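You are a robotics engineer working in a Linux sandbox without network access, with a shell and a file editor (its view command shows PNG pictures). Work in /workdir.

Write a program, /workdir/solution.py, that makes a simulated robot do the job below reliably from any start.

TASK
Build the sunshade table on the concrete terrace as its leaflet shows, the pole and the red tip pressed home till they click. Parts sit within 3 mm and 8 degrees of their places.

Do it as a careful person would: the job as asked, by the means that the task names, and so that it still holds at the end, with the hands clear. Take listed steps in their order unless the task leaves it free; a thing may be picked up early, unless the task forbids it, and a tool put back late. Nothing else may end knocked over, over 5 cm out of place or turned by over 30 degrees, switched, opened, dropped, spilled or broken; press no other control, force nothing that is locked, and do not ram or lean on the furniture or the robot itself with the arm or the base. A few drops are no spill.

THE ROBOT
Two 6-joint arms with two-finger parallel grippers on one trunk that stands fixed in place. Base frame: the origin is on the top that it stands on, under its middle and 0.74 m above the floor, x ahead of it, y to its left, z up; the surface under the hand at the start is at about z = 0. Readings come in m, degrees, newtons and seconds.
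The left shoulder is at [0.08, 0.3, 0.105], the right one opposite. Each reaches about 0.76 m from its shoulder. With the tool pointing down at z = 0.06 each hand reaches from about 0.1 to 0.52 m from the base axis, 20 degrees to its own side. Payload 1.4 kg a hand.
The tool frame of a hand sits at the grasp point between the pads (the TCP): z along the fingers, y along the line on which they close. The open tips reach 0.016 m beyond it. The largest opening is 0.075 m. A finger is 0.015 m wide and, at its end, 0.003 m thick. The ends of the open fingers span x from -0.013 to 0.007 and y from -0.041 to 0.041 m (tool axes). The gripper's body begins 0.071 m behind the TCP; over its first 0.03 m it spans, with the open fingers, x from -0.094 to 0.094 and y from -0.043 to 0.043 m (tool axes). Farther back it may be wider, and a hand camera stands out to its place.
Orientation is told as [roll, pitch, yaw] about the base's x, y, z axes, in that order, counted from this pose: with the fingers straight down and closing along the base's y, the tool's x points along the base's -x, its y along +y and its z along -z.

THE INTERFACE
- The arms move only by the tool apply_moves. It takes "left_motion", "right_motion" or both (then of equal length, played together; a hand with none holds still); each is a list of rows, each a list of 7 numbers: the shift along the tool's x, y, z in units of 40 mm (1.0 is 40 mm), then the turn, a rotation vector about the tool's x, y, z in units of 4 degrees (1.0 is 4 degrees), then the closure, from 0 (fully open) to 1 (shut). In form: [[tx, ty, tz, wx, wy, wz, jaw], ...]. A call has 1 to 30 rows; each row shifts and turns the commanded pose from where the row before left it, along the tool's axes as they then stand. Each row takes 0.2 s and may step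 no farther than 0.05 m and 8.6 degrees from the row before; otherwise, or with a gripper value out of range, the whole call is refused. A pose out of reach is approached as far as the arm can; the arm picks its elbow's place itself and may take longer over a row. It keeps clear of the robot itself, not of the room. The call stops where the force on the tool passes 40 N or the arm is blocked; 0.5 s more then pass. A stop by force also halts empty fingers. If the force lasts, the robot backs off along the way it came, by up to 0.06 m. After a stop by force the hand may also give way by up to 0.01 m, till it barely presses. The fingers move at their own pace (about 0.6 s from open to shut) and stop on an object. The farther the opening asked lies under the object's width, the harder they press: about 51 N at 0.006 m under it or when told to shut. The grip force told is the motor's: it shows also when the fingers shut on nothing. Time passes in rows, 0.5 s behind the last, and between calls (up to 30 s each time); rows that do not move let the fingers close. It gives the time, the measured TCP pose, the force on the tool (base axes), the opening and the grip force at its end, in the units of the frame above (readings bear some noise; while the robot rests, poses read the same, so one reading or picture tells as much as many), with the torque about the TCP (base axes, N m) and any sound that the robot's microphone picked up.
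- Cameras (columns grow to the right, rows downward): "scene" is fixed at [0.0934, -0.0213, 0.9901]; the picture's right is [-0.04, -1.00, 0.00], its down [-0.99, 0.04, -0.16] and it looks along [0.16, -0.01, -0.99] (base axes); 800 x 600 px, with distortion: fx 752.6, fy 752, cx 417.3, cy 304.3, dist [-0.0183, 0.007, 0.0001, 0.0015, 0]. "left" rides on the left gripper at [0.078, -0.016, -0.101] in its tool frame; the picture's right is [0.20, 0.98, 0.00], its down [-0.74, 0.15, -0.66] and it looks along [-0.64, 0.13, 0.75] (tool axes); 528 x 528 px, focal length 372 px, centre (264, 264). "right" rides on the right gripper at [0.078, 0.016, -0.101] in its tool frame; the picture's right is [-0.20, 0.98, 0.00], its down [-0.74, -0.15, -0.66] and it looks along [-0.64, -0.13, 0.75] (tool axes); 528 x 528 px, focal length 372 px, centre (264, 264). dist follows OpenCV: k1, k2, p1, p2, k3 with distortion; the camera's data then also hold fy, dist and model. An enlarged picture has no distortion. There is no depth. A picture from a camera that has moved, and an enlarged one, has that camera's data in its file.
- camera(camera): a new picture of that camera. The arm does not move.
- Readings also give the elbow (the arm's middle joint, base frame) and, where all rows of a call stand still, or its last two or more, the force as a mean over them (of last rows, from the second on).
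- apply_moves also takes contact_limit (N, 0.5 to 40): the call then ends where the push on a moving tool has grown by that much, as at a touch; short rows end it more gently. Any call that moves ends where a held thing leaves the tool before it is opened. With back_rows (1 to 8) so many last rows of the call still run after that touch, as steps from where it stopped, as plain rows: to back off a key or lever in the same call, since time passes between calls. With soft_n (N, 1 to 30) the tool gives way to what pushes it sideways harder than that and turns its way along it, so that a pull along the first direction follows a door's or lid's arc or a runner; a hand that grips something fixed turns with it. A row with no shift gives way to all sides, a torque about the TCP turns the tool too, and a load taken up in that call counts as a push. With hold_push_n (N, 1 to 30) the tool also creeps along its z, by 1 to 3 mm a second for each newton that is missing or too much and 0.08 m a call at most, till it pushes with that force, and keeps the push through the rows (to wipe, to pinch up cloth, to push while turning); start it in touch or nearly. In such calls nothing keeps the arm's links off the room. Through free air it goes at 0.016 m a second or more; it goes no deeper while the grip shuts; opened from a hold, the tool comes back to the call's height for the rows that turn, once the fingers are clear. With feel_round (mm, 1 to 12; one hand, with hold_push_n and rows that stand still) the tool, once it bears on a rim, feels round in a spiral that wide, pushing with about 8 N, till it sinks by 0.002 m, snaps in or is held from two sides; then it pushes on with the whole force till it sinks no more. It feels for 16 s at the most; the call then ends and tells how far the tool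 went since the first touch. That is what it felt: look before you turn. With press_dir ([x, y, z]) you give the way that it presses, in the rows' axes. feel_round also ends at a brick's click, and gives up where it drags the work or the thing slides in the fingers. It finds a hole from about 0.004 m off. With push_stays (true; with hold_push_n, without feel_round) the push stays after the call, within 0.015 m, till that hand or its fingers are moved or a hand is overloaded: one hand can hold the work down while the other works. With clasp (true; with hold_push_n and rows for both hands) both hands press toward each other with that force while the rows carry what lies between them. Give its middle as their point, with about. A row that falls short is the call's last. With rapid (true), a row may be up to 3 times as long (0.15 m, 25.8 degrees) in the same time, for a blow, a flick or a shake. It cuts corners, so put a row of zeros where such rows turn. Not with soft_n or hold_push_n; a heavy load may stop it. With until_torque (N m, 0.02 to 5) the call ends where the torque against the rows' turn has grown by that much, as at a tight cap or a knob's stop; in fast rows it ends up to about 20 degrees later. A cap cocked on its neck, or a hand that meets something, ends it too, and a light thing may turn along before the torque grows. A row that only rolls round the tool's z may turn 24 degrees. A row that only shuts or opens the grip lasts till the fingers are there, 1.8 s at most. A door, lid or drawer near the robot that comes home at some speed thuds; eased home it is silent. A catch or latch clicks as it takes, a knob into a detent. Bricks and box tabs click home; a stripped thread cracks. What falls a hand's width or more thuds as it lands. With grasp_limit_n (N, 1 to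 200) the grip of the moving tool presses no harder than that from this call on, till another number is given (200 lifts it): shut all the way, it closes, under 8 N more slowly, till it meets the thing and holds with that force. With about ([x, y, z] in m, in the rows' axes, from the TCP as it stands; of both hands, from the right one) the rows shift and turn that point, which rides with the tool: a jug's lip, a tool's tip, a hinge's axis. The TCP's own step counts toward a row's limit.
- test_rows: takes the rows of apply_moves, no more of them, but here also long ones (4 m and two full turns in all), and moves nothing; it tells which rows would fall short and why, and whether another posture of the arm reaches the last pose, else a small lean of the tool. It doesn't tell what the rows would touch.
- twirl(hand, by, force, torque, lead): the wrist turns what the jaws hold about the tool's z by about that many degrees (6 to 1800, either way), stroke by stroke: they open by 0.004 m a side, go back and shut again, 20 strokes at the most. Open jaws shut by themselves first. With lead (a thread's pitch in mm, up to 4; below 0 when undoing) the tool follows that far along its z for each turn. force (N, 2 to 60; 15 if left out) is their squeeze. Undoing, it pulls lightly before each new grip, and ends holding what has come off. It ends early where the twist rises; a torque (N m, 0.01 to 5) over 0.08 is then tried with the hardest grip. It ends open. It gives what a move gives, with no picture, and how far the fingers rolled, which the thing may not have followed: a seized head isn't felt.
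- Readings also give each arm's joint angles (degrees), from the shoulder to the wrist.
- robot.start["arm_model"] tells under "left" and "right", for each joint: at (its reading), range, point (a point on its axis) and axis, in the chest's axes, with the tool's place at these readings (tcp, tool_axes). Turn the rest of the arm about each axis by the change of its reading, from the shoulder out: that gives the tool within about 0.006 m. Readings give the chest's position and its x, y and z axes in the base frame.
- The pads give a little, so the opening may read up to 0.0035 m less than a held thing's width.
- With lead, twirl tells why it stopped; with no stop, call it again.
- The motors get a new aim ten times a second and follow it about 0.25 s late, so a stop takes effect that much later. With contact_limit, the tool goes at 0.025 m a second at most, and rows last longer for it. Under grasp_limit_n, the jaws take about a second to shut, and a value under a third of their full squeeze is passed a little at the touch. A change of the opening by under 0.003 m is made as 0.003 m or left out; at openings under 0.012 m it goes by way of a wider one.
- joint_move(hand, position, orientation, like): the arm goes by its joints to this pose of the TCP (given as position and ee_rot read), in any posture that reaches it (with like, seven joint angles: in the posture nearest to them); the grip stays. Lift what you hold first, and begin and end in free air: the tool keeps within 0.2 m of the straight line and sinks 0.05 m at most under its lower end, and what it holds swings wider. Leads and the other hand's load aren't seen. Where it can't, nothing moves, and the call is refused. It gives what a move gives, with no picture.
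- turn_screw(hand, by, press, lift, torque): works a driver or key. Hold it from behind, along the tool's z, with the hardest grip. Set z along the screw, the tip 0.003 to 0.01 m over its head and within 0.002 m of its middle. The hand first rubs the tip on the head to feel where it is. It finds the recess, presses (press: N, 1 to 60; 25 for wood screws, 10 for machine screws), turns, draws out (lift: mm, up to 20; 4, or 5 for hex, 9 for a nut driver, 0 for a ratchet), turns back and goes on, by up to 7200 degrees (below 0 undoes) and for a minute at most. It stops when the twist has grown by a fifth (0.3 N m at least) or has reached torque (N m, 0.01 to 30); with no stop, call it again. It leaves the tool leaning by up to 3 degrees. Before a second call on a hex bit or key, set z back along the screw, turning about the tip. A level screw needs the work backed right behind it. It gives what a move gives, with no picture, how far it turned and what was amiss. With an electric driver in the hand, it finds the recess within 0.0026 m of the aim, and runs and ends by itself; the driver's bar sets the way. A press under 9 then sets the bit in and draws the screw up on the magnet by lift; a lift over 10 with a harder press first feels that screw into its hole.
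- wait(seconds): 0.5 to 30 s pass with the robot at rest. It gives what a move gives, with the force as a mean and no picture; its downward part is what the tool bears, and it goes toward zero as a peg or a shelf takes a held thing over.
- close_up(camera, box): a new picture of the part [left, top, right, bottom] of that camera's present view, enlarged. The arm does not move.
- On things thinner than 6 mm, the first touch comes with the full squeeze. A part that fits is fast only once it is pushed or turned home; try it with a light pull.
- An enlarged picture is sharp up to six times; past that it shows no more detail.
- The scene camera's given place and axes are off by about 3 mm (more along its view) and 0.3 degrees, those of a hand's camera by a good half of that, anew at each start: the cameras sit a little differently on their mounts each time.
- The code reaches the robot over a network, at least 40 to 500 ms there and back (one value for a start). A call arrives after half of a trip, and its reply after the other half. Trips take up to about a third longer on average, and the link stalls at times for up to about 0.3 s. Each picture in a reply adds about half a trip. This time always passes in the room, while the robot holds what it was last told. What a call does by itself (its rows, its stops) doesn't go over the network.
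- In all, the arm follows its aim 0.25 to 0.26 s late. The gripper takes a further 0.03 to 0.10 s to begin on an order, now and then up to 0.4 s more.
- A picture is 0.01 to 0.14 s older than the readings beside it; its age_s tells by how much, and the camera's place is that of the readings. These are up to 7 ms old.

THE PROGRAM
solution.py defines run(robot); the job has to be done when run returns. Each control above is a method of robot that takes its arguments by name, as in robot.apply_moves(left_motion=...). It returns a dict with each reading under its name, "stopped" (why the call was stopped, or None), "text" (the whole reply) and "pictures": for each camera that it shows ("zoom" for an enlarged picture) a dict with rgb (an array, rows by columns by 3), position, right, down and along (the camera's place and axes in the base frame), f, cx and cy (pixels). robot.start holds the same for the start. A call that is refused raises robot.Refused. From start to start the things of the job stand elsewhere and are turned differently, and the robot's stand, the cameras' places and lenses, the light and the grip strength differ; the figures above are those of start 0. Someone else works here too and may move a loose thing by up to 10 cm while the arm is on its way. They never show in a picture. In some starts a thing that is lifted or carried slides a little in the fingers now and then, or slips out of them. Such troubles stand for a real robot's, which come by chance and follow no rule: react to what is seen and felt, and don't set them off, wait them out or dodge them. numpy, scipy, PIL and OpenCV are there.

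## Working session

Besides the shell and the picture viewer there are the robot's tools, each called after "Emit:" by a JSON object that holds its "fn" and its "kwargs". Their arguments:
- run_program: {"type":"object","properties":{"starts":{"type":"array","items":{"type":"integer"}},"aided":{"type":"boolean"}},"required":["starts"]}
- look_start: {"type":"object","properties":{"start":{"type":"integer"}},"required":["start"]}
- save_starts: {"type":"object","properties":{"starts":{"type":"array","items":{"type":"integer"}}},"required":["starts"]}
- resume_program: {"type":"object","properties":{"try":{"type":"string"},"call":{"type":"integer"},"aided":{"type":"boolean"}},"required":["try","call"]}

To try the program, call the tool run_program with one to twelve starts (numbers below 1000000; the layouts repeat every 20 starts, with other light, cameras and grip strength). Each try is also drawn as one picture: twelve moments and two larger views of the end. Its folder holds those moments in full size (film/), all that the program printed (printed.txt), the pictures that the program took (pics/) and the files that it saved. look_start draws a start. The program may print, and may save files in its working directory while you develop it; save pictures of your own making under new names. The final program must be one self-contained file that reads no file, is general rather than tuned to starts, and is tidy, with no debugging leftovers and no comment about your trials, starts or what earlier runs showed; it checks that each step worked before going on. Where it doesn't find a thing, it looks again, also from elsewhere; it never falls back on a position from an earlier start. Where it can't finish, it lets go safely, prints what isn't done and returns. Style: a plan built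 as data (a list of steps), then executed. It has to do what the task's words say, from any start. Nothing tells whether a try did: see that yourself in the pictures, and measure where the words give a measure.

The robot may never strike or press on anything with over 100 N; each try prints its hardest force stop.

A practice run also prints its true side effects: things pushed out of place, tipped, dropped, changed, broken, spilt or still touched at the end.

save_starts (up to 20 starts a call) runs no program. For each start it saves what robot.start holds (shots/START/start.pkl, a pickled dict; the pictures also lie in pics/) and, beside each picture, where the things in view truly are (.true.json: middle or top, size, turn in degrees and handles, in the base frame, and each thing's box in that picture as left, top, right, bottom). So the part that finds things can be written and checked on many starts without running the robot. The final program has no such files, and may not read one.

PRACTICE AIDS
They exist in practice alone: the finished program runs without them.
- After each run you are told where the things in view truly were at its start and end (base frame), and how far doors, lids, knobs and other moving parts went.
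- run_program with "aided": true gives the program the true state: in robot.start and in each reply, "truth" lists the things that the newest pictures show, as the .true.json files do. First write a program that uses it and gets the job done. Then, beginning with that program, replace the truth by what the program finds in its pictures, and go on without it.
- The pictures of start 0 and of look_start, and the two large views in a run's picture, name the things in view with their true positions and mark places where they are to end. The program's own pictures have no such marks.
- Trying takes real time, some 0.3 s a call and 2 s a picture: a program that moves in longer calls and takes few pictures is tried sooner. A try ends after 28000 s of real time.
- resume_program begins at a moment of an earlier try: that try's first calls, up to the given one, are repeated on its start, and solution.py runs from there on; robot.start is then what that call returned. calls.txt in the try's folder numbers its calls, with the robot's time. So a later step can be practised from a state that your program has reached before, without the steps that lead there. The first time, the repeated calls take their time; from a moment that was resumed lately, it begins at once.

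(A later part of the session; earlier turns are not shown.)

```bash
cd /workdir && cat src/80_build*
```

```text
# ---------------------------------------------------------------- building

ATTEMPTS = 8


class Builder:
    """Carries out the steps of the plan."""

    def __init__(self, robot):
        self.bench = Bench(robot)
        self.room, self.finder, self.planner = self.bench.room, Finder(self.bench), Planner(self.bench)
        self.gauge = Gauge(self.bench, self.finder)
        self.misses, self.placed = 0, None

    def holder(self):
        return next((arm for arm in self.room.arms if arm.held), None)

    def clear_off(self, arm):
        """Rises straight up till the hand and what it holds are clear of everything."""
        tools = shift(z=np.arange(0, 170, 6) * MM) @ arm.tool
        q = arm.solve(tools)
        reachable = np.logical_and.accumulate(arm.chain.slack(q) > 1 * DEG)
        best = np.argmax(np.minimum(self.room.gap(arm, q), 12 * MM) + reachable)
        if not best:
            return
        if arm.held:
            left = arm.glide(tools[best], arm.in_hand[:3, 3], 1.2 * MM, 10 * MM, wriggles=3)
        else:
            left = arm.glide(tools[best], across=2.5 * MM, step=15 * MM)
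        if left > 6 * MM:
            raise Trouble('the %s hand does not come free' % arm.hand)

    def grip(self, pick):
        """Takes hold of a part, after a last look at it."""
        arm, part = pick.arm, pick.part
        part.pose = pick.part_pose
        grasp = inverse(part.pose) @ pick.tool
        width, rise = grip_width(part.shape, grasp), self.planner.headroom(part, part.pose, pick.tool)
        self.bench.rest(self.room.other(arm))
        arm.open(width + max(pick.spread, SPREADS[0]))
        self.room.travel(arm, arm.solve(shift(z=rise) @ pick.tool))
        if not self.gauge.before_grip(arm, part):
            part.pose = None
            raise Trouble('the %s is no longer where it was' % part.name)
        if pick.spread < SPREADS[0]:
            arm.open(width + pick.spread)
        goal = part.pose @ grasp
        lowest = (carry(goal, FINGER[:, :3])[:, 2] - FINGER[:, 3]).min() - self.bench.ground(part.middle)
        goal = shift(z=max(0, 0.8 * MM - lowest)) @ goal
        across = min(1.5 * MM, pick.spread / 6)
        arm.settle(shift(z=arm.tool[2, 3] - goal[2, 3]) @ goal, across=across)
        left = arm.glide(goal, across=across, step=12 * MM)
        if left > 4 * MM:
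            raise Trouble('the hand does not get down to the %s' % part.name)
        with suppress(Trouble):
            arm.shut(part.kind.squeeze)
        log('  gripped', arm.hand, 'width %.1f of %.1f' % (arm.width / MM, width / MM), 'left %.1f' % (left / MM))  #D
        if not 0.85 * width - 2.5 * MM < arm.width < width + 3 * MM:
            arm.open(width + pick.spread)
            raise Trouble('the fingers did not close on the %s' % part.name)
        part.pose = pose(place=-arm.tool[:3, 1] * (inverse(arm.tool) @ part.pose @ shift(z=grasp[2, 3]))[1, 3]) @ part.pose
        arm.hold(part)

    def let_go(self, arm, frame):
        """Opens the fingers a little and draws back; the part is then expected at a pose."""
        part = arm.held
        arm.relax(-TOUCH if part.kind is TIP else 0)
        arm.open(arm.width + 13 * MM)
        part.pose = frame
        self.clear_off(arm)

    def lay_down(self, arm, wanted=None):
        """Puts the held part down: at the pose wanted if it can, else wherever it goes best."""
        part = arm.held
        frame, lift = self.planner.drop_off(arm, wanted)
        self.room.travel(arm, arm.solve(shift(z=30 * MM) @ lift @ frame @ inverse(arm.in_hand)))
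        with suppress(Trouble):
            self.gauge.in_fingers(arm)
        goal, foot = lift @ frame @ inverse(arm.in_hand), arm.in_hand[:3, 3]
        slotted = part.kind is POLE and frame[2, 2] > 0.7
        arm.settle(shift(z=20 * MM) @ goal, foot)
        left = arm.glide(shift(z=-2 * MM) @ goal, foot, (2 - slotted) * MM, 4 * MM, wriggles=slotted)
        if slotted and left > 8 * MM:
            raise Trouble('the pole does not go back into its stand')
        self.let_go(arm, frame)

    def take(self, pick):
        """Picks a part up, and lays it down again if the pick is to that end."""
        self.misses = 0
        self.grip(pick)
        self.clear_off(pick.arm)
        self.gauge.in_fingers(pick.arm)
        if pick.stop is not None:
            self.lay_down(pick.arm, pick.stop)

    def fetch(self, step):
        """Gets a step's part into a hand in such a way that it can be built in."""
        for _ in range(4):
            self.take(self.planner.plan(self.finder.survey(step.kind), step))
            if self.holder():
                return
        raise Trouble('the %s does not come to lie as it should' % step.kind.name)

    def insert(self, arm, step):
        """Lines the held part up with its seat and lowers it."""
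        part, helper = arm.held, self.room.other(arm)
        frame = self.planner.release(arm, step)
        hover = (POLE_TOP if step.on_pole else DECK) + HOVER

        def tool_for(height):
            return shift(z=height - frame[2, 3]) @ frame @ inverse(arm.in_hand)

        self.bench.rest(helper)
        self.room.travel(arm, arm.solve(tool_for(hover)))
        arm.settle(tool_for(hover), arm.in_hand[:3, 3])
        heights = hover + 25 * MM, hover, (hover + frame[2, 3]) / 2, frame[2, 3]
        self.gauge.line_up(arm, step, [arm.solve(tool_for(height)) for height in heights])
        entry = (arm.in_hand @ shift(z=hover - HOVER - step.mouth * MM))[:3, 3]
        arm.settle(tool_for(hover), entry, 1 * MM, 0.7 * DEG)
        arm.glide(tool_for(step.mouth * MM + 5 * MM), entry, 1 * MM, 5 * MM)
        lead = min(7, 0.6 * (step.mouth - step.seat[1])) * MM
        left = (  #D
        arm.glide(tool_for(step.mouth * MM - lead), entry, 0.6 * MM, 2 * MM, wriggles=1 if step.press else 2)
        )  #D
        log('  entered, left %.1f' % (left / MM))  #D
        self.gauge.check_entry(arm, step)
        if step.press and leverage(arm, arm.q) < PRESS_LEVER:
            self.press(arm, step.press)
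        else:
            line = shift(*-arm.miss(tool_for(frame[2, 3]), entry)[0][:2])
            left = arm.glide(line @ tool_for(frame[2, 3]), entry, 0.8 * MM, 6 * MM, wriggles=0 if step.press else 3)
        log('  lowered, left %.1f' % (left / MM), 'drop %.0f' % (frame[2, 3] / MM - step.seat[1]), 'lever %.0f' % (leverage(arm, arm.q) / MM))  #D
        self.placed = part
        self.let_go(arm, shift(z=step.seat[1] * MM - frame[2, 3]) @ frame)

    def press(self, arm, most):
        arm.shut(200)
        arm.held.clicked = arm.press(arm.in_hand[:3, 3], most)

    def press_from_above(self, part, step):
        """Takes a part that stands loose in its seat with the hand that can push best, and presses it."""
        self.bench.rest()
        pick = self.planner.plan_press(part)
        self.grip(pick)
        log('  lever %.0f' % (leverage(pick.arm, pick.arm.q) / MM))  #D
        self.press(pick.arm, 39)
        self.let_go(pick.arm, self.bench.terrace.pose @ seat_of(step))

    def check(self, part, step):
        """Sees to it that a part let go at its seat sits there, pressed home if need be; then it counts as built."""
        off = np.eye(4) if part.clicked else self.gauge.inspect(part, step)
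        if off is None:
            expected, part.pose = part.pose, None
            try:
                self.finder.survey(part.kind)
            finally:
                self.placed, part.pose = (part, expected) if part.pose is None else (None, part.pose)
            raise Trouble('the %s is not seen at its seat' % part.name)
        if step.press and not part.clicked and upright(off):
            self.press_from_above(part, step)
            if not part.clicked:
                raise Trouble('the %s has not clicked' % part.name)
        self.placed = None
        if not part.clicked and not seated(off, part.kind):
            self.take(self.planner.plan([part], step))
            raise Trouble('the %s did not sit as it should' % part.name)
        true_seat(part)  #D
        part.seat = seat_of(step) @ spin(heading(off[:, 0]))
        part.pose = self.bench.terrace.pose @ part.seat

    def review(self):
        """Takes the topmost part off again if a canopy has been turned since it was built in."""
        self.bench.rest()
        built, turned = self.bench.built(), self.gauge.turned_canopies()
        if turned:
            built[-1].seat = None
            self.take(self.planner.plan(built[-1:], PLAN[len(built) - 1]))
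            if self.holder() and turned[0] is not built[-1]:
                self.lay_down(self.holder())
            raise Trouble('the %s has been turned and is done anew' % turned[0].name)

    def attempt(self, step):
        """Carries a step on from where it stands; after two misses with one grasp, the part is taken anew."""
        arm = self.holder()
        if arm and (self.misses > 1 or arm.held.kind is not step.kind):
            self.lay_down(arm)
        elif arm:
            self.bench.rest()
            self.bench.follow_terrace()
        if not self.holder() and not self.placed:
            self.review()
            self.fetch(step)
        if self.holder():
            self.misses += 1
            self.insert(self.holder(), step)
        self.check(self.placed, step)

    def free_hand(self, arm, step):
        """Gets a hand into free air after a trouble; a part that has clicked or is stuck is left where it is."""
        part = arm.held
        with suppress(Trouble):
            arm.send([arm.aim] * 3)
            if part and arm.width < 0.5 * grip_width(part.shape, inverse(arm.in_hand)):
                part.pose = None
                arm.open(20 * MM)
            elif part and arm.clicked:
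                part.clicked, self.placed = True, part
            if not arm.held or part is not self.placed:
                return self.clear_off(arm)
        if not arm.held:
            arm.open(arm.width + 8 * MM)
            return self.clear_off(arm)
        off = inverse(self.bench.terrace.pose @ seat_of(step)) @ part.pose
        entered = norm(off[:2, 3]) < 8 * MM and off[2, 3] < (step.mouth - step.seat[1]) * MM
        if entered or part is self.placed or part.lowest() < self.bench.ground(part.middle) + 15 * MM:
            self.placed = part if entered else self.placed
            self.let_go(arm, part.pose)

    def to_do(self):
        return PLAN[len(self.bench.built()):]

    def build(self):
        """Carries out the steps of the plan in their order, with several attempts at each."""
        attempts = Counter()
        while self.to_do() and attempts[self.to_do()[0].name] < ATTEMPTS:
            step = self.to_do()[0]
            self.planner.whim = attempts[step.name]
            attempts[step.name] += 1
            try:
                log('=====', step.name)  #D
                self.attempt(step)
            except (Trouble, ValueError) as trouble:
                print('%s: %s' % (step.name, trouble))
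                log('TROUBLE', trouble if isinstance(trouble, Trouble) else traceback.format_exc())  #D
                for arm in self.room.arms:
                    with suppress(Trouble):
                        self.free_hand(arm, step)

    def finish(self):
        """Puts down what a hand still holds, takes both hands away from the work and tells what isn't done."""
        arm, turned = self.holder(), []
        with suppress(Exception):
            if arm:
                self.lay_down(arm)
        with suppress(Exception):
            self.bench.rest()
            turned = self.gauge.turned_canopies()
        faults = [step.name for step in self.to_do()] + ['turning the %s true' % part.name for part in turned]
        print('Not done: ' + '; '.join(faults) if faults else 'The sunshade table is built.')


def run(robot):
    builder = Builder(robot)
    try:
        builder.bench.prepare()
        builder.build()
    except Exception as trouble:
        print('Cannot go on:', trouble)
        log(traceback.format_exc())  #D
    builder.finish()
```

```bash
cd /workdir && cat src/30_vision* src/40_chain* src/42_arm*
```

```text
# ---------------------------------------------------------------- pictures

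class View:
    """A picture with its camera's pose in the base frame; white is the camera's colour cast."""

    def __init__(self, picture, frame, white=np.ones(3)):
        self.rgb, self.pose, self.white = np.asarray(picture['rgb']), frame, white
        self.focal, self.centre = picture['f'], np.array([picture['cx'], picture['cy']]) - 0.5
        if picture.get('dist') is not None:
            lens, ideal = (np.array([[self.focal, 0, self.centre[0]], [0, fy, self.centre[1]], [0, 0, 1]])
                           for fy in (picture.get('fy', self.focal), self.focal))
            self.rgb = cv2.undistort(self.rgb, lens, np.array(picture['dist']), None, ideal)
        self.size = np.array(self.rgb.shape[1::-1])
        tone = cv2.GaussianBlur(np.log(self.rgb.astype('f4') + 40), (0, 0), 0.7)
        self.tone = 2 * tone - tone.mean(2, keepdims=True)
        self.maps = {}

    @property
    def eye(self):
        return self.pose[:3, 3]

    def pixels(self, points):
        local = (points - self.eye) @ self.pose[:3, :3]
        return local[..., :2] / np.maximum(local[..., 2:], MM) * self.focal + self.centre

    def grain(self, points):
        """The pixels, one at least, to the smallest detail that the shapes get right at these points."""
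        return max(1.0, 0.3 * MM * self.focal / np.median(norm(points - self.eye)))

    def on_level(self, pixel, z):
        """Where the ray through a pixel meets the level at height z."""
        ray = self.pose[:3, :3] @ np.r_[pixel - self.centre, self.focal]
        return self.eye + ray * (z - self.eye[2]) / min(ray[2], -1e-6)

    def shows(self, points, blockers):
        pixels = self.pixels(points)
        seen = ((pixels > 3) & (pixels < self.size - 4)).all(1)
        for blocker in blockers:
            seen[seen] = ~blocker.hides(self.eye, points[seen])
        return seen

    def outline(self, thing, blockers):
        """The thing's edges in sight: points, their normals in the picture, and their kinds."""
        edges = thing.shape.edges(carry(inverse(thing.pose), self.eye[None])[0])
        points = carry(thing.pose, edges[:, :3])
        along = self.pixels(points + 0.1 * MM * edges[:, 3:6] @ thing.pose[:3, :3].T) - self.pixels(points)
        long_enough = norm(along) > 0.03 * MM * self.focal / norm(points - self.eye)
        seen = self.shows(points, blockers) & long_enough
        return points[seen], unit(along[seen])[:, ::-1] * [1, -1], edges[seen, 6]

    def coloured(self, thing, blockers):
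        """The thing's surface points in sight, by colour."""
        bands = [(name, carry(thing.pose, points)) for name, points in thing.shape.colours]
        return [(name, points[self.shows(points, blockers)]) for name, points in bands]

    def likeness(self, colour):
        """For each pixel, from 0 to 1, how well it goes with a colour of the kit."""
        if colour not in self.maps:
            rgb = cv2.GaussianBlur(self.rgb, (0, 0), 0.8) / (255 * self.white)
            hue, depth, light = cv2.split(cv2.cvtColor(rgb.astype('f4'), cv2.COLOR_RGB2HSV))
            middle, spread, least, most = COLOURS[colour]
            self.maps[colour] = np.clip(np.minimum.reduce([
                (spread - abs(wrap(hue - middle, 360))) / 6, (depth - least) / (0.3 * least + 0.02),
                (most - depth) / 0.08, (light - 0.14) / 0.08]) + 0.5, 0, 1)
        return self.maps[colour]

    def edginess(self, shrink):
        """For eight directions, how near each pixel of a shrunk picture lies to such an edge."""
        if shrink not in self.maps:
            small = cv2.resize(self.tone, None, fx=1 / shrink, fy=1 / shrink, interpolation=cv2.INTER_AREA)
            gx, gy = cv2.Sobel(small, -1, 1, 0) / 8, cv2.Sobel(small, -1, 0, 1) / 8
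            xx, xy, yy = (gx * gx).sum(2), (gx * gy).sum(2), (gy * gy).sum(2)
            layers = []
            for angle in np.arange(8) * np.pi / 8:
                c, s = float(np.cos(angle)), float(np.sin(angle))
                across = np.clip(c * c * xx + 2 * c * s * xy + s * s * yy, 0, xx + yy)
                lead = np.maximum(np.sqrt(across) - 1.5 * np.sqrt(xx + yy - across), 0)
                layers.append(cv2.GaussianBlur(np.tanh(lead / 0.03), (0, 0), 1.0))
            self.maps[shrink] = np.array(layers) - 0.5 * np.mean(layers, 0)
        return self.maps[shrink]

    def match(self, points, normals, thin, reach):
        """Looks across each expected edge: where the picture's edge is, and how clear it is."""
        pixels, offsets = self.pixels(points), np.arange(-reach - 2, reach + 2.01, 0.5)
        line = pixels[:, None] + offsets[:, None] * normals[:, None]
        aside = (normals[:, ::-1] * [-1, 1])[:, None]
        tone = sum(cv2.remap(self.tone, (line + k * aside).astype('f4'), None, cv2.INTER_LINEAR,
                             borderMode=cv2.BORDER_REPLICATE) for k in (-1.5, 0, 1.5)) / 3
        grey = tone.mean(2)
        before, after = grey[:, :-8] - grey[:, 4:-4], grey[:, 8:] - grey[:, 4:-4]
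        groove = np.where(np.minimum(before, after) > 0, 3.5 * (before + after), 0)
        strength = np.where(thin[:, None] > 0, groove, norm(tone[:, 6:-2] - tone[:, 2:-6]))
        a, b, c, offsets = strength[:, :-2], strength[:, 1:-1], strength[:, 2:], offsets[5:-5]
        merit = np.where((b >= a) & (b > c) & (b > 0.04), np.tanh(b / 0.2), 0)
        best = np.arange(len(points)), (merit * np.exp(-1.4 * (offsets / reach) ** 2)).argmax(1)
        between = np.clip((a - c)[best] / np.minimum((a - 2 * b + c)[best], -1e-6), -1, 1) / 4
        return pixels + (offsets[best[1]] + between)[:, None] * normals, merit[best]


def look_up(layers, pixels, *layer):
    """Values of a map at pixels; 0 outside it."""
    x, y = np.moveaxis(np.rint(pixels).astype(int), -1, 0)
    height, width = layers.shape[-2:]
    inside = (x >= 0) & (x < width) & (y >= 0) & (y < height)
    return layers[(*layer, y.clip(0, height - 1), x.clip(0, width - 1))] * inside


def directions(normals):
    """Each edge's direction, one of eight, and a weight by which rare directions count for more."""
    layer = np.rint(heading(normals) / (np.pi / 8)).astype(int) % 8
    weight = np.bincount(layer)[layer] ** -0.5
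    return layer, weight * len(weight) / (weight.sum() + 1e-9)


def lattice(step, spans, axes=np.eye(3)):
    """Shifts in steps, up to the spans either way along three axes (columns)."""
    ticks = [np.arange(-(span // step), span // step + 1) * step for span in spans]
    return np.transpose(combine(*ticks)) @ axes.T, step


def search(views, things, poses, shifts, blockers):
    """Tries a thing at each pose with each shift, any further things with it; gives (score, pose), best first."""
    moves, step = shifts
    riding = [np.eye(4) if thing.pose is None else inverse(things[0].pose) @ thing.pose for thing in things]
    found = []
    for frame in poses:
        trial = [Thing(thing.name, thing.shape, frame @ offset) for thing, offset in zip(things, riding)]
        sums, counts = np.zeros((2, len(moves))), np.full((2, 1), 12.0)
        for view in views:
            shrink = int(np.clip(step * view.focal / norm(trial[0].middle - view.eye) / 1.6, 1, 6))
            for thing in trial:
                points, normals, thin = view.outline(thing, trial + blockers)
                keep = np.flatnonzero(thin == 0)
                keep = keep[::1 + len(keep) // 120]
                layer, weight = directions(normals[keep])
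                pixels = (view.pixels(points[keep] + moves[:, None]) + 0.5) / shrink - 0.5
                sums[0] += look_up(view.edginess(shrink), pixels, layer) @ weight
                counts[0] += len(keep)
                for colour, points in view.coloured(thing, trial + blockers):
                    points = points[::1 + len(points) // 40]
                    sums[1] += 0.5 * look_up(view.likeness(colour), view.pixels(points + moves[:, None])).sum(1)
                    counts[1] += len(points)
        score = (sums / counts).sum(0) - 0.04 * (norm(moves) / (norm(moves).max() + MM)) ** 2
        found.append((score.max(), pose(place=moves[score.argmax()]) @ frame))
    return sorted(found, key=lambda entry: -entry[0])


Play = namedtuple('Play', 'items frame sigma')


def play(items, frame, shift_mm, turn_deg):
    """Lets views or things move together by about so much, along and round a frame's axes."""
    return Play(items, frame.copy(), np.r_[np.ones(3) * shift_mm * MM, np.ones(3) * turn_deg * DEG] + 1e-7)


def fit(views, things, plays, blockers, reaches=(6, 4, 3, 2)):
    """Moves what has play till the things' edges lie on the pictures'; gives the moves' covariance."""
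    starts = [[item.pose for item in p.items] for p in plays]
    stiffness = np.concatenate([p.sigma for p in plays]) ** -2
    x = np.zeros(len(stiffness))
    for reach in reaches:
        pairs = []
        for view in views:
            for thing in things:
                points, normals, thin = view.outline(thing, blockers)
                if len(points):
                    grain = view.grain(points)
                    pairs.append((view, thing, carry(inverse(thing.pose), points), normals / grain,
                                  *view.match(points, normals, thin, round(reach * grain))))
        for _ in range(4):
            normal, pull = np.diag(stiffness), stiffness * x
            for view, thing, local, normals, seen, merit in pairs:
                points = carry(thing.pose, local)
                pixels, depth = view.pixels(points), (points - view.eye) @ view.pose[:3, 2]
                error = ((pixels - seen) * normals).sum(1)
                slope = np.c_[view.focal * normals, ((view.centre - pixels) * normals).sum(1)]
                slope = slope / depth[:, None] @ view.pose[:3, :3].T
                rows = np.zeros((len(points), len(x)))
                for i, p in enumerate(plays):
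                    sign = (thing in p.items) - (view in p.items)
                    if sign:
                        way = sign * slope @ p.frame[:3, :3]
                        rows[:, 6 * i:6 * i + 6] = np.c_[way, np.cross(carry(inverse(p.frame), points), way)]
                weight = merit / (1 + (error / (0.35 * reach)) ** 2) ** 2
                # An outline may look a little swollen or shrunk, which tells nothing about its distance.
                outward = np.sign(((pixels - view.pixels(thing.middle)) * normals).sum(1))
                swell = rows.T @ (weight * outward) / (weight.sum() + 10)
                weighted = (rows - np.outer(outward, swell)).T * weight
                normal += weighted @ rows
                pull += weighted @ error
            x -= np.linalg.solve(normal, pull)
            moved = {}
            for p, first, move in zip(plays, starts, x.reshape(-1, 6)):
                for item, frame in zip(p.items, first):
                    moved[item] = item.pose = p.frame @ twist(move) @ inverse(p.frame) @ moved.get(item, frame)
    return np.linalg.inv(normal)


def support(views, thing, blockers, slack=0.5 * MM):
    """The shares of a thing's edges and colours that the pictures bear out, and its edges in sight."""
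    edges, colours = [np.zeros(0)], [np.zeros(0)]
    for view in views:
        points, normals, thin = view.outline(thing, blockers)
        if len(points):
            allowed = np.maximum(0.8, slack * view.focal / norm(points - view.eye))
            seen, merit = view.match(points, normals, thin, int(np.median(allowed)) + 2)
            edges.append(directions(normals)[1] * np.minimum(2 * merit, 1) * (norm(seen - view.pixels(points)) < allowed))
        colours += [look_up(view.likeness(name), view.pixels(spots)) for name, spots in view.coloured(thing, blockers)]
    edges, colours = np.concatenate(edges), np.concatenate(colours)
    return edges.sum() / max(len(edges), 1), colours.sum() / max(len(colours), 1), len(edges)


# ---------------------------------------------------------------- arms

class Chain:
    """An arm's kinematics.  Joints: azimuth, three pitches, side swing and roll."""

    def __init__(self, start, hand):
        model, used = start['arm_model'][hand], [0, 1, 3, 4, 5, 6]
        chest = pose(np.transpose(start['chest axes']), start['chest position'])
        point = carry(chest, np.array(model['point'])[used])
        axis = np.array(model['axis'])[used] @ chest[:3, :3].T
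        tool = chest @ pose(turn(turn_of(np.transpose(model['tool_axes']))), model['tcp'])
        wrist = point[4] + axis[4] * np.dot(point[5] - point[4], axis[4])
        self.foot = np.r_[point[0, :2], point[1, 2]]
        self.ledge = norm(point[1] - self.foot)
        self.links = norm(np.diff([point[1], point[2], point[3], wrist], axis=0))
        self.reach = (tool[:3, 3] - wrist) @ tool[:3, :3] * [1, 0, 1]
        self.home = self.joints(tool)
        sense = np.sign((self.jacobian(self.home)[3:].T * axis).sum(1))
        travel = (np.array(model['range']) - np.array(model['at'])[:, None])[used] * DEG
        self.low, self.high = np.sort(self.home[:, None] + sense[:, None] * travel).T
        self.low[[2, 5]], self.high[5] = (12 * DEG, -112 * DEG), 112 * DEG

    def frames(self, q):
        """Frames at the shoulder, elbow, forearm's end, wrist and TCP, each with z along its link."""
        plane = about(2, q[..., 0])
        place, out = self.foot + plane[..., 0] * self.ledge, []
        for i, length in enumerate(self.links):
            axes = plane @ about(1, q[..., 1:i + 2].sum(-1))
            out.append(pose(axes, place))
            place = place + axes[..., 2] * length
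        axes = axes @ about(0, q[..., 4])
        out.append(pose(axes, place))
        axes = axes @ about(2, q[..., 5])
        return out + [pose(axes, place + axes @ self.reach)]

    def tool(self, q):
        return self.frames(q)[-1]

    def joints(self, tool):
        """The joint angles for tool poses; the elbow is straight where they lie too far."""
        wrist = tool[..., :3, 3] - tool[..., :3, :3] @ self.reach - self.foot
        azimuth = heading(wrist)
        axes = about(2, -azimuth) @ tool[..., :3, :3]
        side = -np.arcsin(np.clip(axes[..., 1, 2], -1, 1))
        pitch = np.arctan2(axes[..., 0, 2], axes[..., 2, 2]) % (2 * np.pi)
        roll = np.arctan2(axes[..., 1, 0], axes[..., 1, 1])
        a, b, c = self.links
        out = norm(wrist[..., :2]) - self.ledge - c * np.sin(pitch)
        up = wrist[..., 2] - c * np.cos(pitch)
        elbow = np.arccos(np.clip((out ** 2 + up ** 2 - a * a - b * b) / (2 * a * b), -1, 1))
        lean = np.arctan2(out, up) - np.arctan2(b * np.sin(elbow), a + b * np.cos(elbow))
        return np.stack([azimuth, lean, elbow, pitch - lean - elbow, side, roll], -1)

    def jacobian(self, q):
        shoulder, elbow, forearm, wrist, tool = self.frames(q)
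        axes = np.array([EZ] + [shoulder[:3, 1]] * 3 + [wrist[:3, 0], wrist[:3, 2]])
        points = np.array([self.foot] + [f[:3, 3] for f in (shoulder, elbow, forearm, wrist, wrist)])
< truncated lines 271-272 >
    def slack(self, q):
        """How far the joint that is nearest to an end of its range lies from it."""
        return np.minimum(q - self.low, self.high - q).min(-1)

    def outreach(self, q):
        """How far the wrist lies before the arm's own axis; near that axis the arm swings about."""
        return self.ledge + np.sin(np.cumsum(q[..., 1:4], -1)) @ self.links

    def usable(self, q, care=1):
        """Whether postures keep off the joints' ends, full stretch and the arm's own axis."""
        spare = np.minimum.reduce([self.slack(q), q[..., 1] + 52 * DEG, 77 * DEG - abs(q[..., 4])])
        return (spare > care * 7 * DEG) & (self.outreach(q) > 0.085 + care * 0.015)


def ball_row(a, b, radius, spacing):
    """Balls from a to b, all in mm."""
    n = int(np.ceil(norm(np.subtract(b, a)) / spacing)) + 1
    return np.c_[np.linspace(a, b, n), np.full(n, radius)] * MM


JAW = 75 * MM
PADS = shift(z=9 * MM)
FINGER = np.vstack([ball_row((back + r, r, z), (front - r, r, z), r, 1.5 * r + 3) for z, back, front, r in (
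    (14, -8, 7, 2), (9, -12, 7, 2.6), (2, -18, 7, 3.4), (-6, -25, 7.5, 4.2), (-16, -34, 8, 5.2),
    (-28, -47, 9, 7), (-41, -68, 9, 9.5), (-57, -96, 10, 13))])
PALM = np.vstack([ball_row((-81, y, -71), (-3, y, -71), 14, 20) for y in (-29, 0, 29)] + [
    ball_row((-45, 0, -105), (-45, 0, -180), 32, 25), ball_row((-72, 0, -100), (-72, 0, -100), 24, 1),
    ball_row((-10, 0, -125), (66, 0, -116), 10, 13)])
LINKS = (ball_row((0, 0, 70), (0, 0, 264), 40, 45),
         np.vstack([ball_row((-5, 0, -5), (-45, 0, 5), 52, 50), ball_row((-58, 0, 25), (0, 0, 252), 38, 40)]),
         np.vstack([ball_row((0, 0, 30), (0, 0, 30), 38, 1), ball_row((-35, 0, 74), (-62, 0, 74), 36, 30)]))
# The fingers, and their ends most of all, may come closer to the work than the rest of an arm.
NIMBLE = np.r_[np.ones(sum(map(len, LINKS)) + len(PALM) + 1), np.tile(np.where(FINGER[:, 2] > 0, 6, 2.5), 2)]
STIFFNESS = np.array([80, 80, 80, 10, 10, 10])
BACKLASH = 0.14 * DEG
TOUCH = 2.0
WRIGGLES = 2.5, 3.5, 5
# Expected size of an arm's errors: base pose, joint zeros, camera mount, backlash.
DOUBT = np.r_[np.array([15, 8, 8]) * MM, np.full(3, 1 * DEG), np.array([0.6, 0.5, 0.5, 4, 3, 3]) * DEG,
              np.full(3, 2 * MM), np.full(3, 0.2 * DEG), 0.4]


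class Arm:
    """One arm: turns readings into true poses, and true poses into rows."""

    def __init__(self, robot, hand):
        self.robot, self.hand, self.chain = robot, hand, Chain(robot.start, hand)
        self.aim = self.reading = tool_reading(robot.start, hand)
        self.bracket = inverse(self.reading) @ camera_reading(robot.start['pictures'][hand])
        self.q = self.chain.joints(self.reading)
        self.column = ball_row((0, 0, -60), (0, 0, 5), 58, 70) + np.r_[self.chain.foot, 0]
        self.lag, self.closure, self.width, self.wrench = 0.0, 0.0, JAW, np.zeros(6)
        self.held, self.in_hand, self.clicked = None, None, False
        self.white, self.sightings, self.drift, self.stops = np.ones(3), [], np.eye(4), []
        self.believe(np.zeros(len(DOUBT)))

    def believe(self, errors):
        self.errors, self.base = errors, twist(errors[:6])
        self.offsets, self.mount = errors[6:12], self.bracket @ twist(errors[12:18])

    def calibrate(self, camera, pivot, covariance):
        """Adds a camera pose measured round a pivot, and fits the arm's errors to all such."""
        noise = np.diag(np.r_[np.full(3, 0.4 * MM), np.full(3, 0.08 * DEG)] ** 2)
        weight = np.linalg.cholesky(np.linalg.inv(covariance + noise)).T
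        self.sightings.append((self.q, self.lag, camera, pivot, weight))
        q, lag, camera, pivot, weight = map(np.array, zip(*self.sightings))

        def misfit(x):
            self.believe(x * DOUBT)
            off = inverse(pivot) @ self.tool_at(q, lag) @ self.mount @ inverse(camera) @ pivot
            return np.r_[(weight @ np.c_[off[:, :3, 3], turn_of(off[:, :3, :3])][..., None]).ravel(), x]

        self.drift = np.eye(4)
        self.believe(DOUBT * least_squares(misfit, self.errors / DOUBT, loss='soft_l1', f_scale=2, max_nfev=12).x)

    def frames(self, q, lag=0.0):
        q = q + self.offsets + np.multiply.outer(lag * (1 + self.errors[18]), np.eye(6)[0])
        return [self.drift @ self.base @ frame for frame in self.chain.frames(q)]

    def tool_at(self, q, lag=0.0):
        return self.frames(q, lag)[-1]

    @property
    def tool(self):
        return self.tool_at(self.q, self.lag)

    def solve(self, tool):
        return self.chain.joints(inverse(self.drift @ self.base) @ tool) - self.offsets

    def balls(self, q, width, load=np.zeros((0, 3))):
        """Centres and radii of balls round the arm, and round a load's points in the tool's frame."""
        frames, finger = self.frames(q), FINGER + [0, width / 2, 0, 0]
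        camera = np.r_[self.mount[:3, 3] - 13 * MM * self.mount[:3, 2], 20 * MM]
        hand = np.vstack([PALM, camera, finger, finger * [1, -1, 1, 1], np.c_[load, np.zeros(len(load))]])
        groups = [*zip(frames, LINKS), (frames[-1], hand)]
        return (np.concatenate([carry(frame, balls[:, :3]) for frame, balls in groups], -2),
                np.concatenate([balls[:, 3] for _, balls in groups]))

    def load(self):
        return carry(self.in_hand, self.held.shape.skin) if self.held else np.zeros((0, 3))

    def body(self, q=None):
        centres, radii = self.balls(self.q if q is None else q, self.width)
        return Balls(np.vstack([np.c_[centres, radii], self.column]))

    def note(self, reading):
        q = self.chain.joints(reading)
        self.lag = np.clip(self.lag + self.q[0] - q[0], -BACKLASH, BACKLASH)
        self.reading, self.q = reading, q
        if self.held:
            self.held.pose = self.tool @ self.in_hand

    def hold(self, thing):
        self.held, self.in_hand = thing, inverse(self.tool) @ thing.pose

    def look(self, point=None, span=None):
        """A picture from the hand's camera once it is still, enlarged round a point if one is given."""
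        for _ in range(3):
            before, whole = self.reading, View(self.robot.start['pictures'][self.hand], self.tool @ self.mount)
            picture = photograph(self.robot, self.hand, whole, point, span)
            self.note(camera_reading(picture) @ inverse(self.bracket))
            if norm((self.reading - before)[:3, 3]) < 0.8 * MM and abs(self.reading - before).max() < 0.5 * DEG:
                break
        return View(picture, self.tool @ self.mount, self.white)

    def trust(self, view):
        """Takes a fitted view of its own camera as the truth about where the hand is just now."""
        self.drift = view.pose @ inverse(self.tool @ self.mount) @ self.drift

    def send(self, aims, **options):
        """Plays rows that lead the commanded pose through the aims, which are in the readings' terms."""
        for first in range(0, len(aims), 30):
            path = np.array([self.aim, *aims[first:first + 30]])
            steps = inverse(path[:-1]) @ path[1:]
            rows = np.c_[steps[:, :3, 3] / 0.04, turn_of(steps[:, :3, :3]) / (4 * DEG), np.full(len(steps), self.closure)]
            try:
                reply = self.robot.apply_moves(**{self.hand + '_motion': rows.tolist()}, **options)
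            except self.robot.Refused as refusal:
                raise Trouble('the %s arm refused a move: %s' % (self.hand, refusal))
            self.aim, self.width = path[-1], reply[self.hand + '_grip_width']
            self.wrench = np.r_[reply[self.hand + '_wrist_force'], reply[self.hand + '_ft_torque']]
            self.clicked |= any(sound in reply['text'].lower() for sound in ('click', 'snap'))
            self.note(tool_reading(reply, self.hand))
            heard(reply)  #D
            if reply['stopped'] or 'out of reach' in reply['text']:
                self.aim = self.reading
                self.stops.append(self.q)
                raise Trouble('the %s arm was stopped: %s' % (self.hand, reply['stopped'] or 'out of reach'))

    def straight(self, aim, pace=20 * MM):
        """Aims that take the commanded pose straight to the last of them."""
        move, swing = aim[:3, 3] - self.aim[:3, 3], turn_of(self.aim[:3, :3].T @ aim[:3, :3])
        n = 1 + int(max(norm(move) / pace, norm(swing) / (5 * DEG)))
        share = np.arange(1, n + 1)[:, None] / n
        return pose(self.aim[:3, :3] @ turn(share * swing), self.aim[:3, 3] + share * move)

    def nudge(self, move, swing=np.zeros(3), point=np.zeros(3), pace=10 * MM):
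        """Shifts the commanded pose and turns it about a point of the tool's frame."""
        pivot = pose(place=carry(self.aim, point[None])[0])
        self.send(self.straight(pivot @ twist(np.r_[move, swing]) @ inverse(pivot) @ self.aim, pace))

    def miss(self, goal, point):
        """What a point of the tool's frame lacks of where a goal pose has it, and the turn that the tool lacks."""
        return carry(goal - self.tool, point[None])[0], turn_of(goal[:3, :3] @ self.tool[:3, :3].T)

    def settle(self, goal, point=np.zeros(3), across=1.5 * MM, askew=1 * DEG):
        """Goes to a pose through free air, and works off what the soft joints leave of the move."""
        for count in range(7):
            move, swing = self.miss(goal, point)
            if norm(move[:2]) < across and abs(move[2]) < 3 * MM and norm(swing) < askew:
                break
            gain = 0.75 if count else 1
            self.nudge(gain * move, gain * swing * (norm(swing) > 0.7 * askew), point)

    def glide(self, goal, point=np.zeros(3), across=1 * MM, step=6 * MM, wriggles=0):
        """Goes up or down to a pose in steps, each only while a point of the tool keeps to the plumb line.

        Gives the height that is left: more than a millimetre or so if something is in the way.
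        A held part that sticks in a close fit is wriggled, up to so many times at one place.
        """
        way = np.sign(self.miss(goal, point)[0][2])
        least, unanswered, waited, tried = np.inf, 0.0, 0, 0
        for _ in range(200):
            move, swing = self.miss(goal, point)
            left = way * move[2]
            trace('glide', move / MM, swing / DEG, self.wrench[:3])  #D
            if left < least - 0.7 * MM:
                least, unanswered = left, 0.0
            if left < 1 * MM:
                break
            if unanswered > 22 * MM or unanswered > 5 * MM and -way * self.wrench[2] > 4 + way:
                self.relax(way * TOUCH)
                if left < 3 * MM or tried == wriggles:
                    break
                self.wriggle(point, way * WRIGGLES[tried])
                move, unanswered, tried = self.miss(goal, point)[0], 0.0, tried + 1
                log('  wriggled from %.1f to' % (left / MM), move / MM)  #D
                if way * move[2] < left - 1.5 * MM:
                    goal, tried = shift(*-move[:2]) @ goal, 0
                continue
            waited = 0 if norm(move[:2]) < across * (1 + 0.15 * waited) else waited + 1
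            advance = 0 if waited else np.clip(left, 1.5 * MM, step)
            unanswered += advance
            self.nudge(np.r_[0.75 * move[:2], way * advance], 0.3 * swing * (norm(swing) > 0.7 * DEG), point)
        return left

    def straining(self, aim, wrenches):
        """Aims, from a given one, at which the soft joints give the tool so much more force and torque."""
        return self.chain.tool(self.chain.joints(aim) + wrenches @ self.chain.jacobian(self.q) / STIFFNESS)

    def pushing(self, aim, forces, point):
        return self.straining(aim, np.concatenate([forces, np.cross(self.reading[:3, :3] @ point, forces)], -1))

    def relax(self, push=0.0):
        """Takes the strain out of the joints, but for a push up or down, so that the hand stays put when it comes free."""
        for _ in range(3):
            self.send([self.aim] * 4)
            trace('relax', self.wrench[:3], self.wrench[3:] * 10, self.tool[:3, 3] / MM)  #D
            excess = self.wrench + push * np.eye(6)[2]
            self.send(self.straight(self.straining(self.aim, 0.9 * excess)))
            if norm(excess[:3]) < 5:
                break

    def wriggle(self, point, push):
        """Pushes a point of the tool up or down with a force that leans every way in turn."""
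        beat = np.arange(1, 23)
        lean = 0.65 * abs(push) * np.clip(np.minimum(beat - 1, 22 - beat) / 3, 0, 1)
        more = (push - np.sign(push) * TOUCH) * np.minimum(beat / 3, 1)
        self.send(self.pushing(self.aim, np.c_[lean * np.cos(beat * np.pi / 4), lean * np.sin(beat * np.pi / 4), more], point))
        self.relax(np.sign(push) * TOUCH)

    def press(self, point, most):
        """Presses a point of the tool straight down, harder and harder till something clicks; tells whether it did."""
        slack, start = self.straining(self.aim, self.wrench * [0.5, 0.5, 1, 0.5, 0.5, 0.5]), self.tool[2, 3]
        for force in np.arange(6, most + 1, 3):
            self.send(self.straight(self.pushing(slack, -force * EZ, point), 4 * MM))
            trace('press', force, self.tool[:3, 3] / MM, self.wrench[:3])  #D
            if self.clicked or self.tool[2, 3] < start - 18 * MM:
                break
        self.relax(-TOUCH)
        return self.clicked

    def follow(self, route):
        """Goes through free air by a list of joint angles."""
        qs = np.vstack([np.linspace(a, b, 2 + int(abs(b - a).max() / (0.3 * DEG)))[1:]
                        for a, b in zip(route, route[1:])])
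        tools = self.chain.tool(qs)
        steps = inverse(tools[:-1]) @ tools[1:]
        effort = np.maximum(norm(steps[:, :3, 3]) / (28 * MM), norm(turn_of(steps[:, :3, :3])) / (5.5 * DEG))
        effort = np.r_[0, np.cumsum(effort)]
        inner = np.linspace(0, effort[-1], 3 + int(effort[-1]))[1:-1]
        marks = np.r_[inner[0] / 2, inner, (inner[-1] + effort[-1]) / 2]
        self.drift = np.eye(4)
        aims = tools[np.searchsorted(effort, marks)]
        self.send([*self.straight(aims[0]), *aims[1:], tools[-1]])

    def open(self, width):
        self.held, self.closure = None, np.clip(1 - width / JAW, 0, 1)
        self.send([self.aim])

    def shut(self, force):
        self.closure, self.clicked = 1.0, False
        self.send([self.aim], grasp_limit_n=force)


def photograph(robot, camera, whole, point, span):
    """A camera's picture; with a point, the part of its whole view that spans so much round it."""
    if point is not None:
        half = max(whole.size[0] / 12, 0.5 * span * whole.focal / norm(point - whole.eye))
        half = np.minimum(half * whole.size / whole.size[1], whole.size / 2)
        middle = np.clip(whole.pixels(point), half, whole.size - half)
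        box = [int(v) for v in np.r_[middle - half, middle + half]]
        return robot.close_up(camera=camera, box=box)['pictures']['zoom']
    return robot.camera(camera=camera)['pictures'][camera]
```

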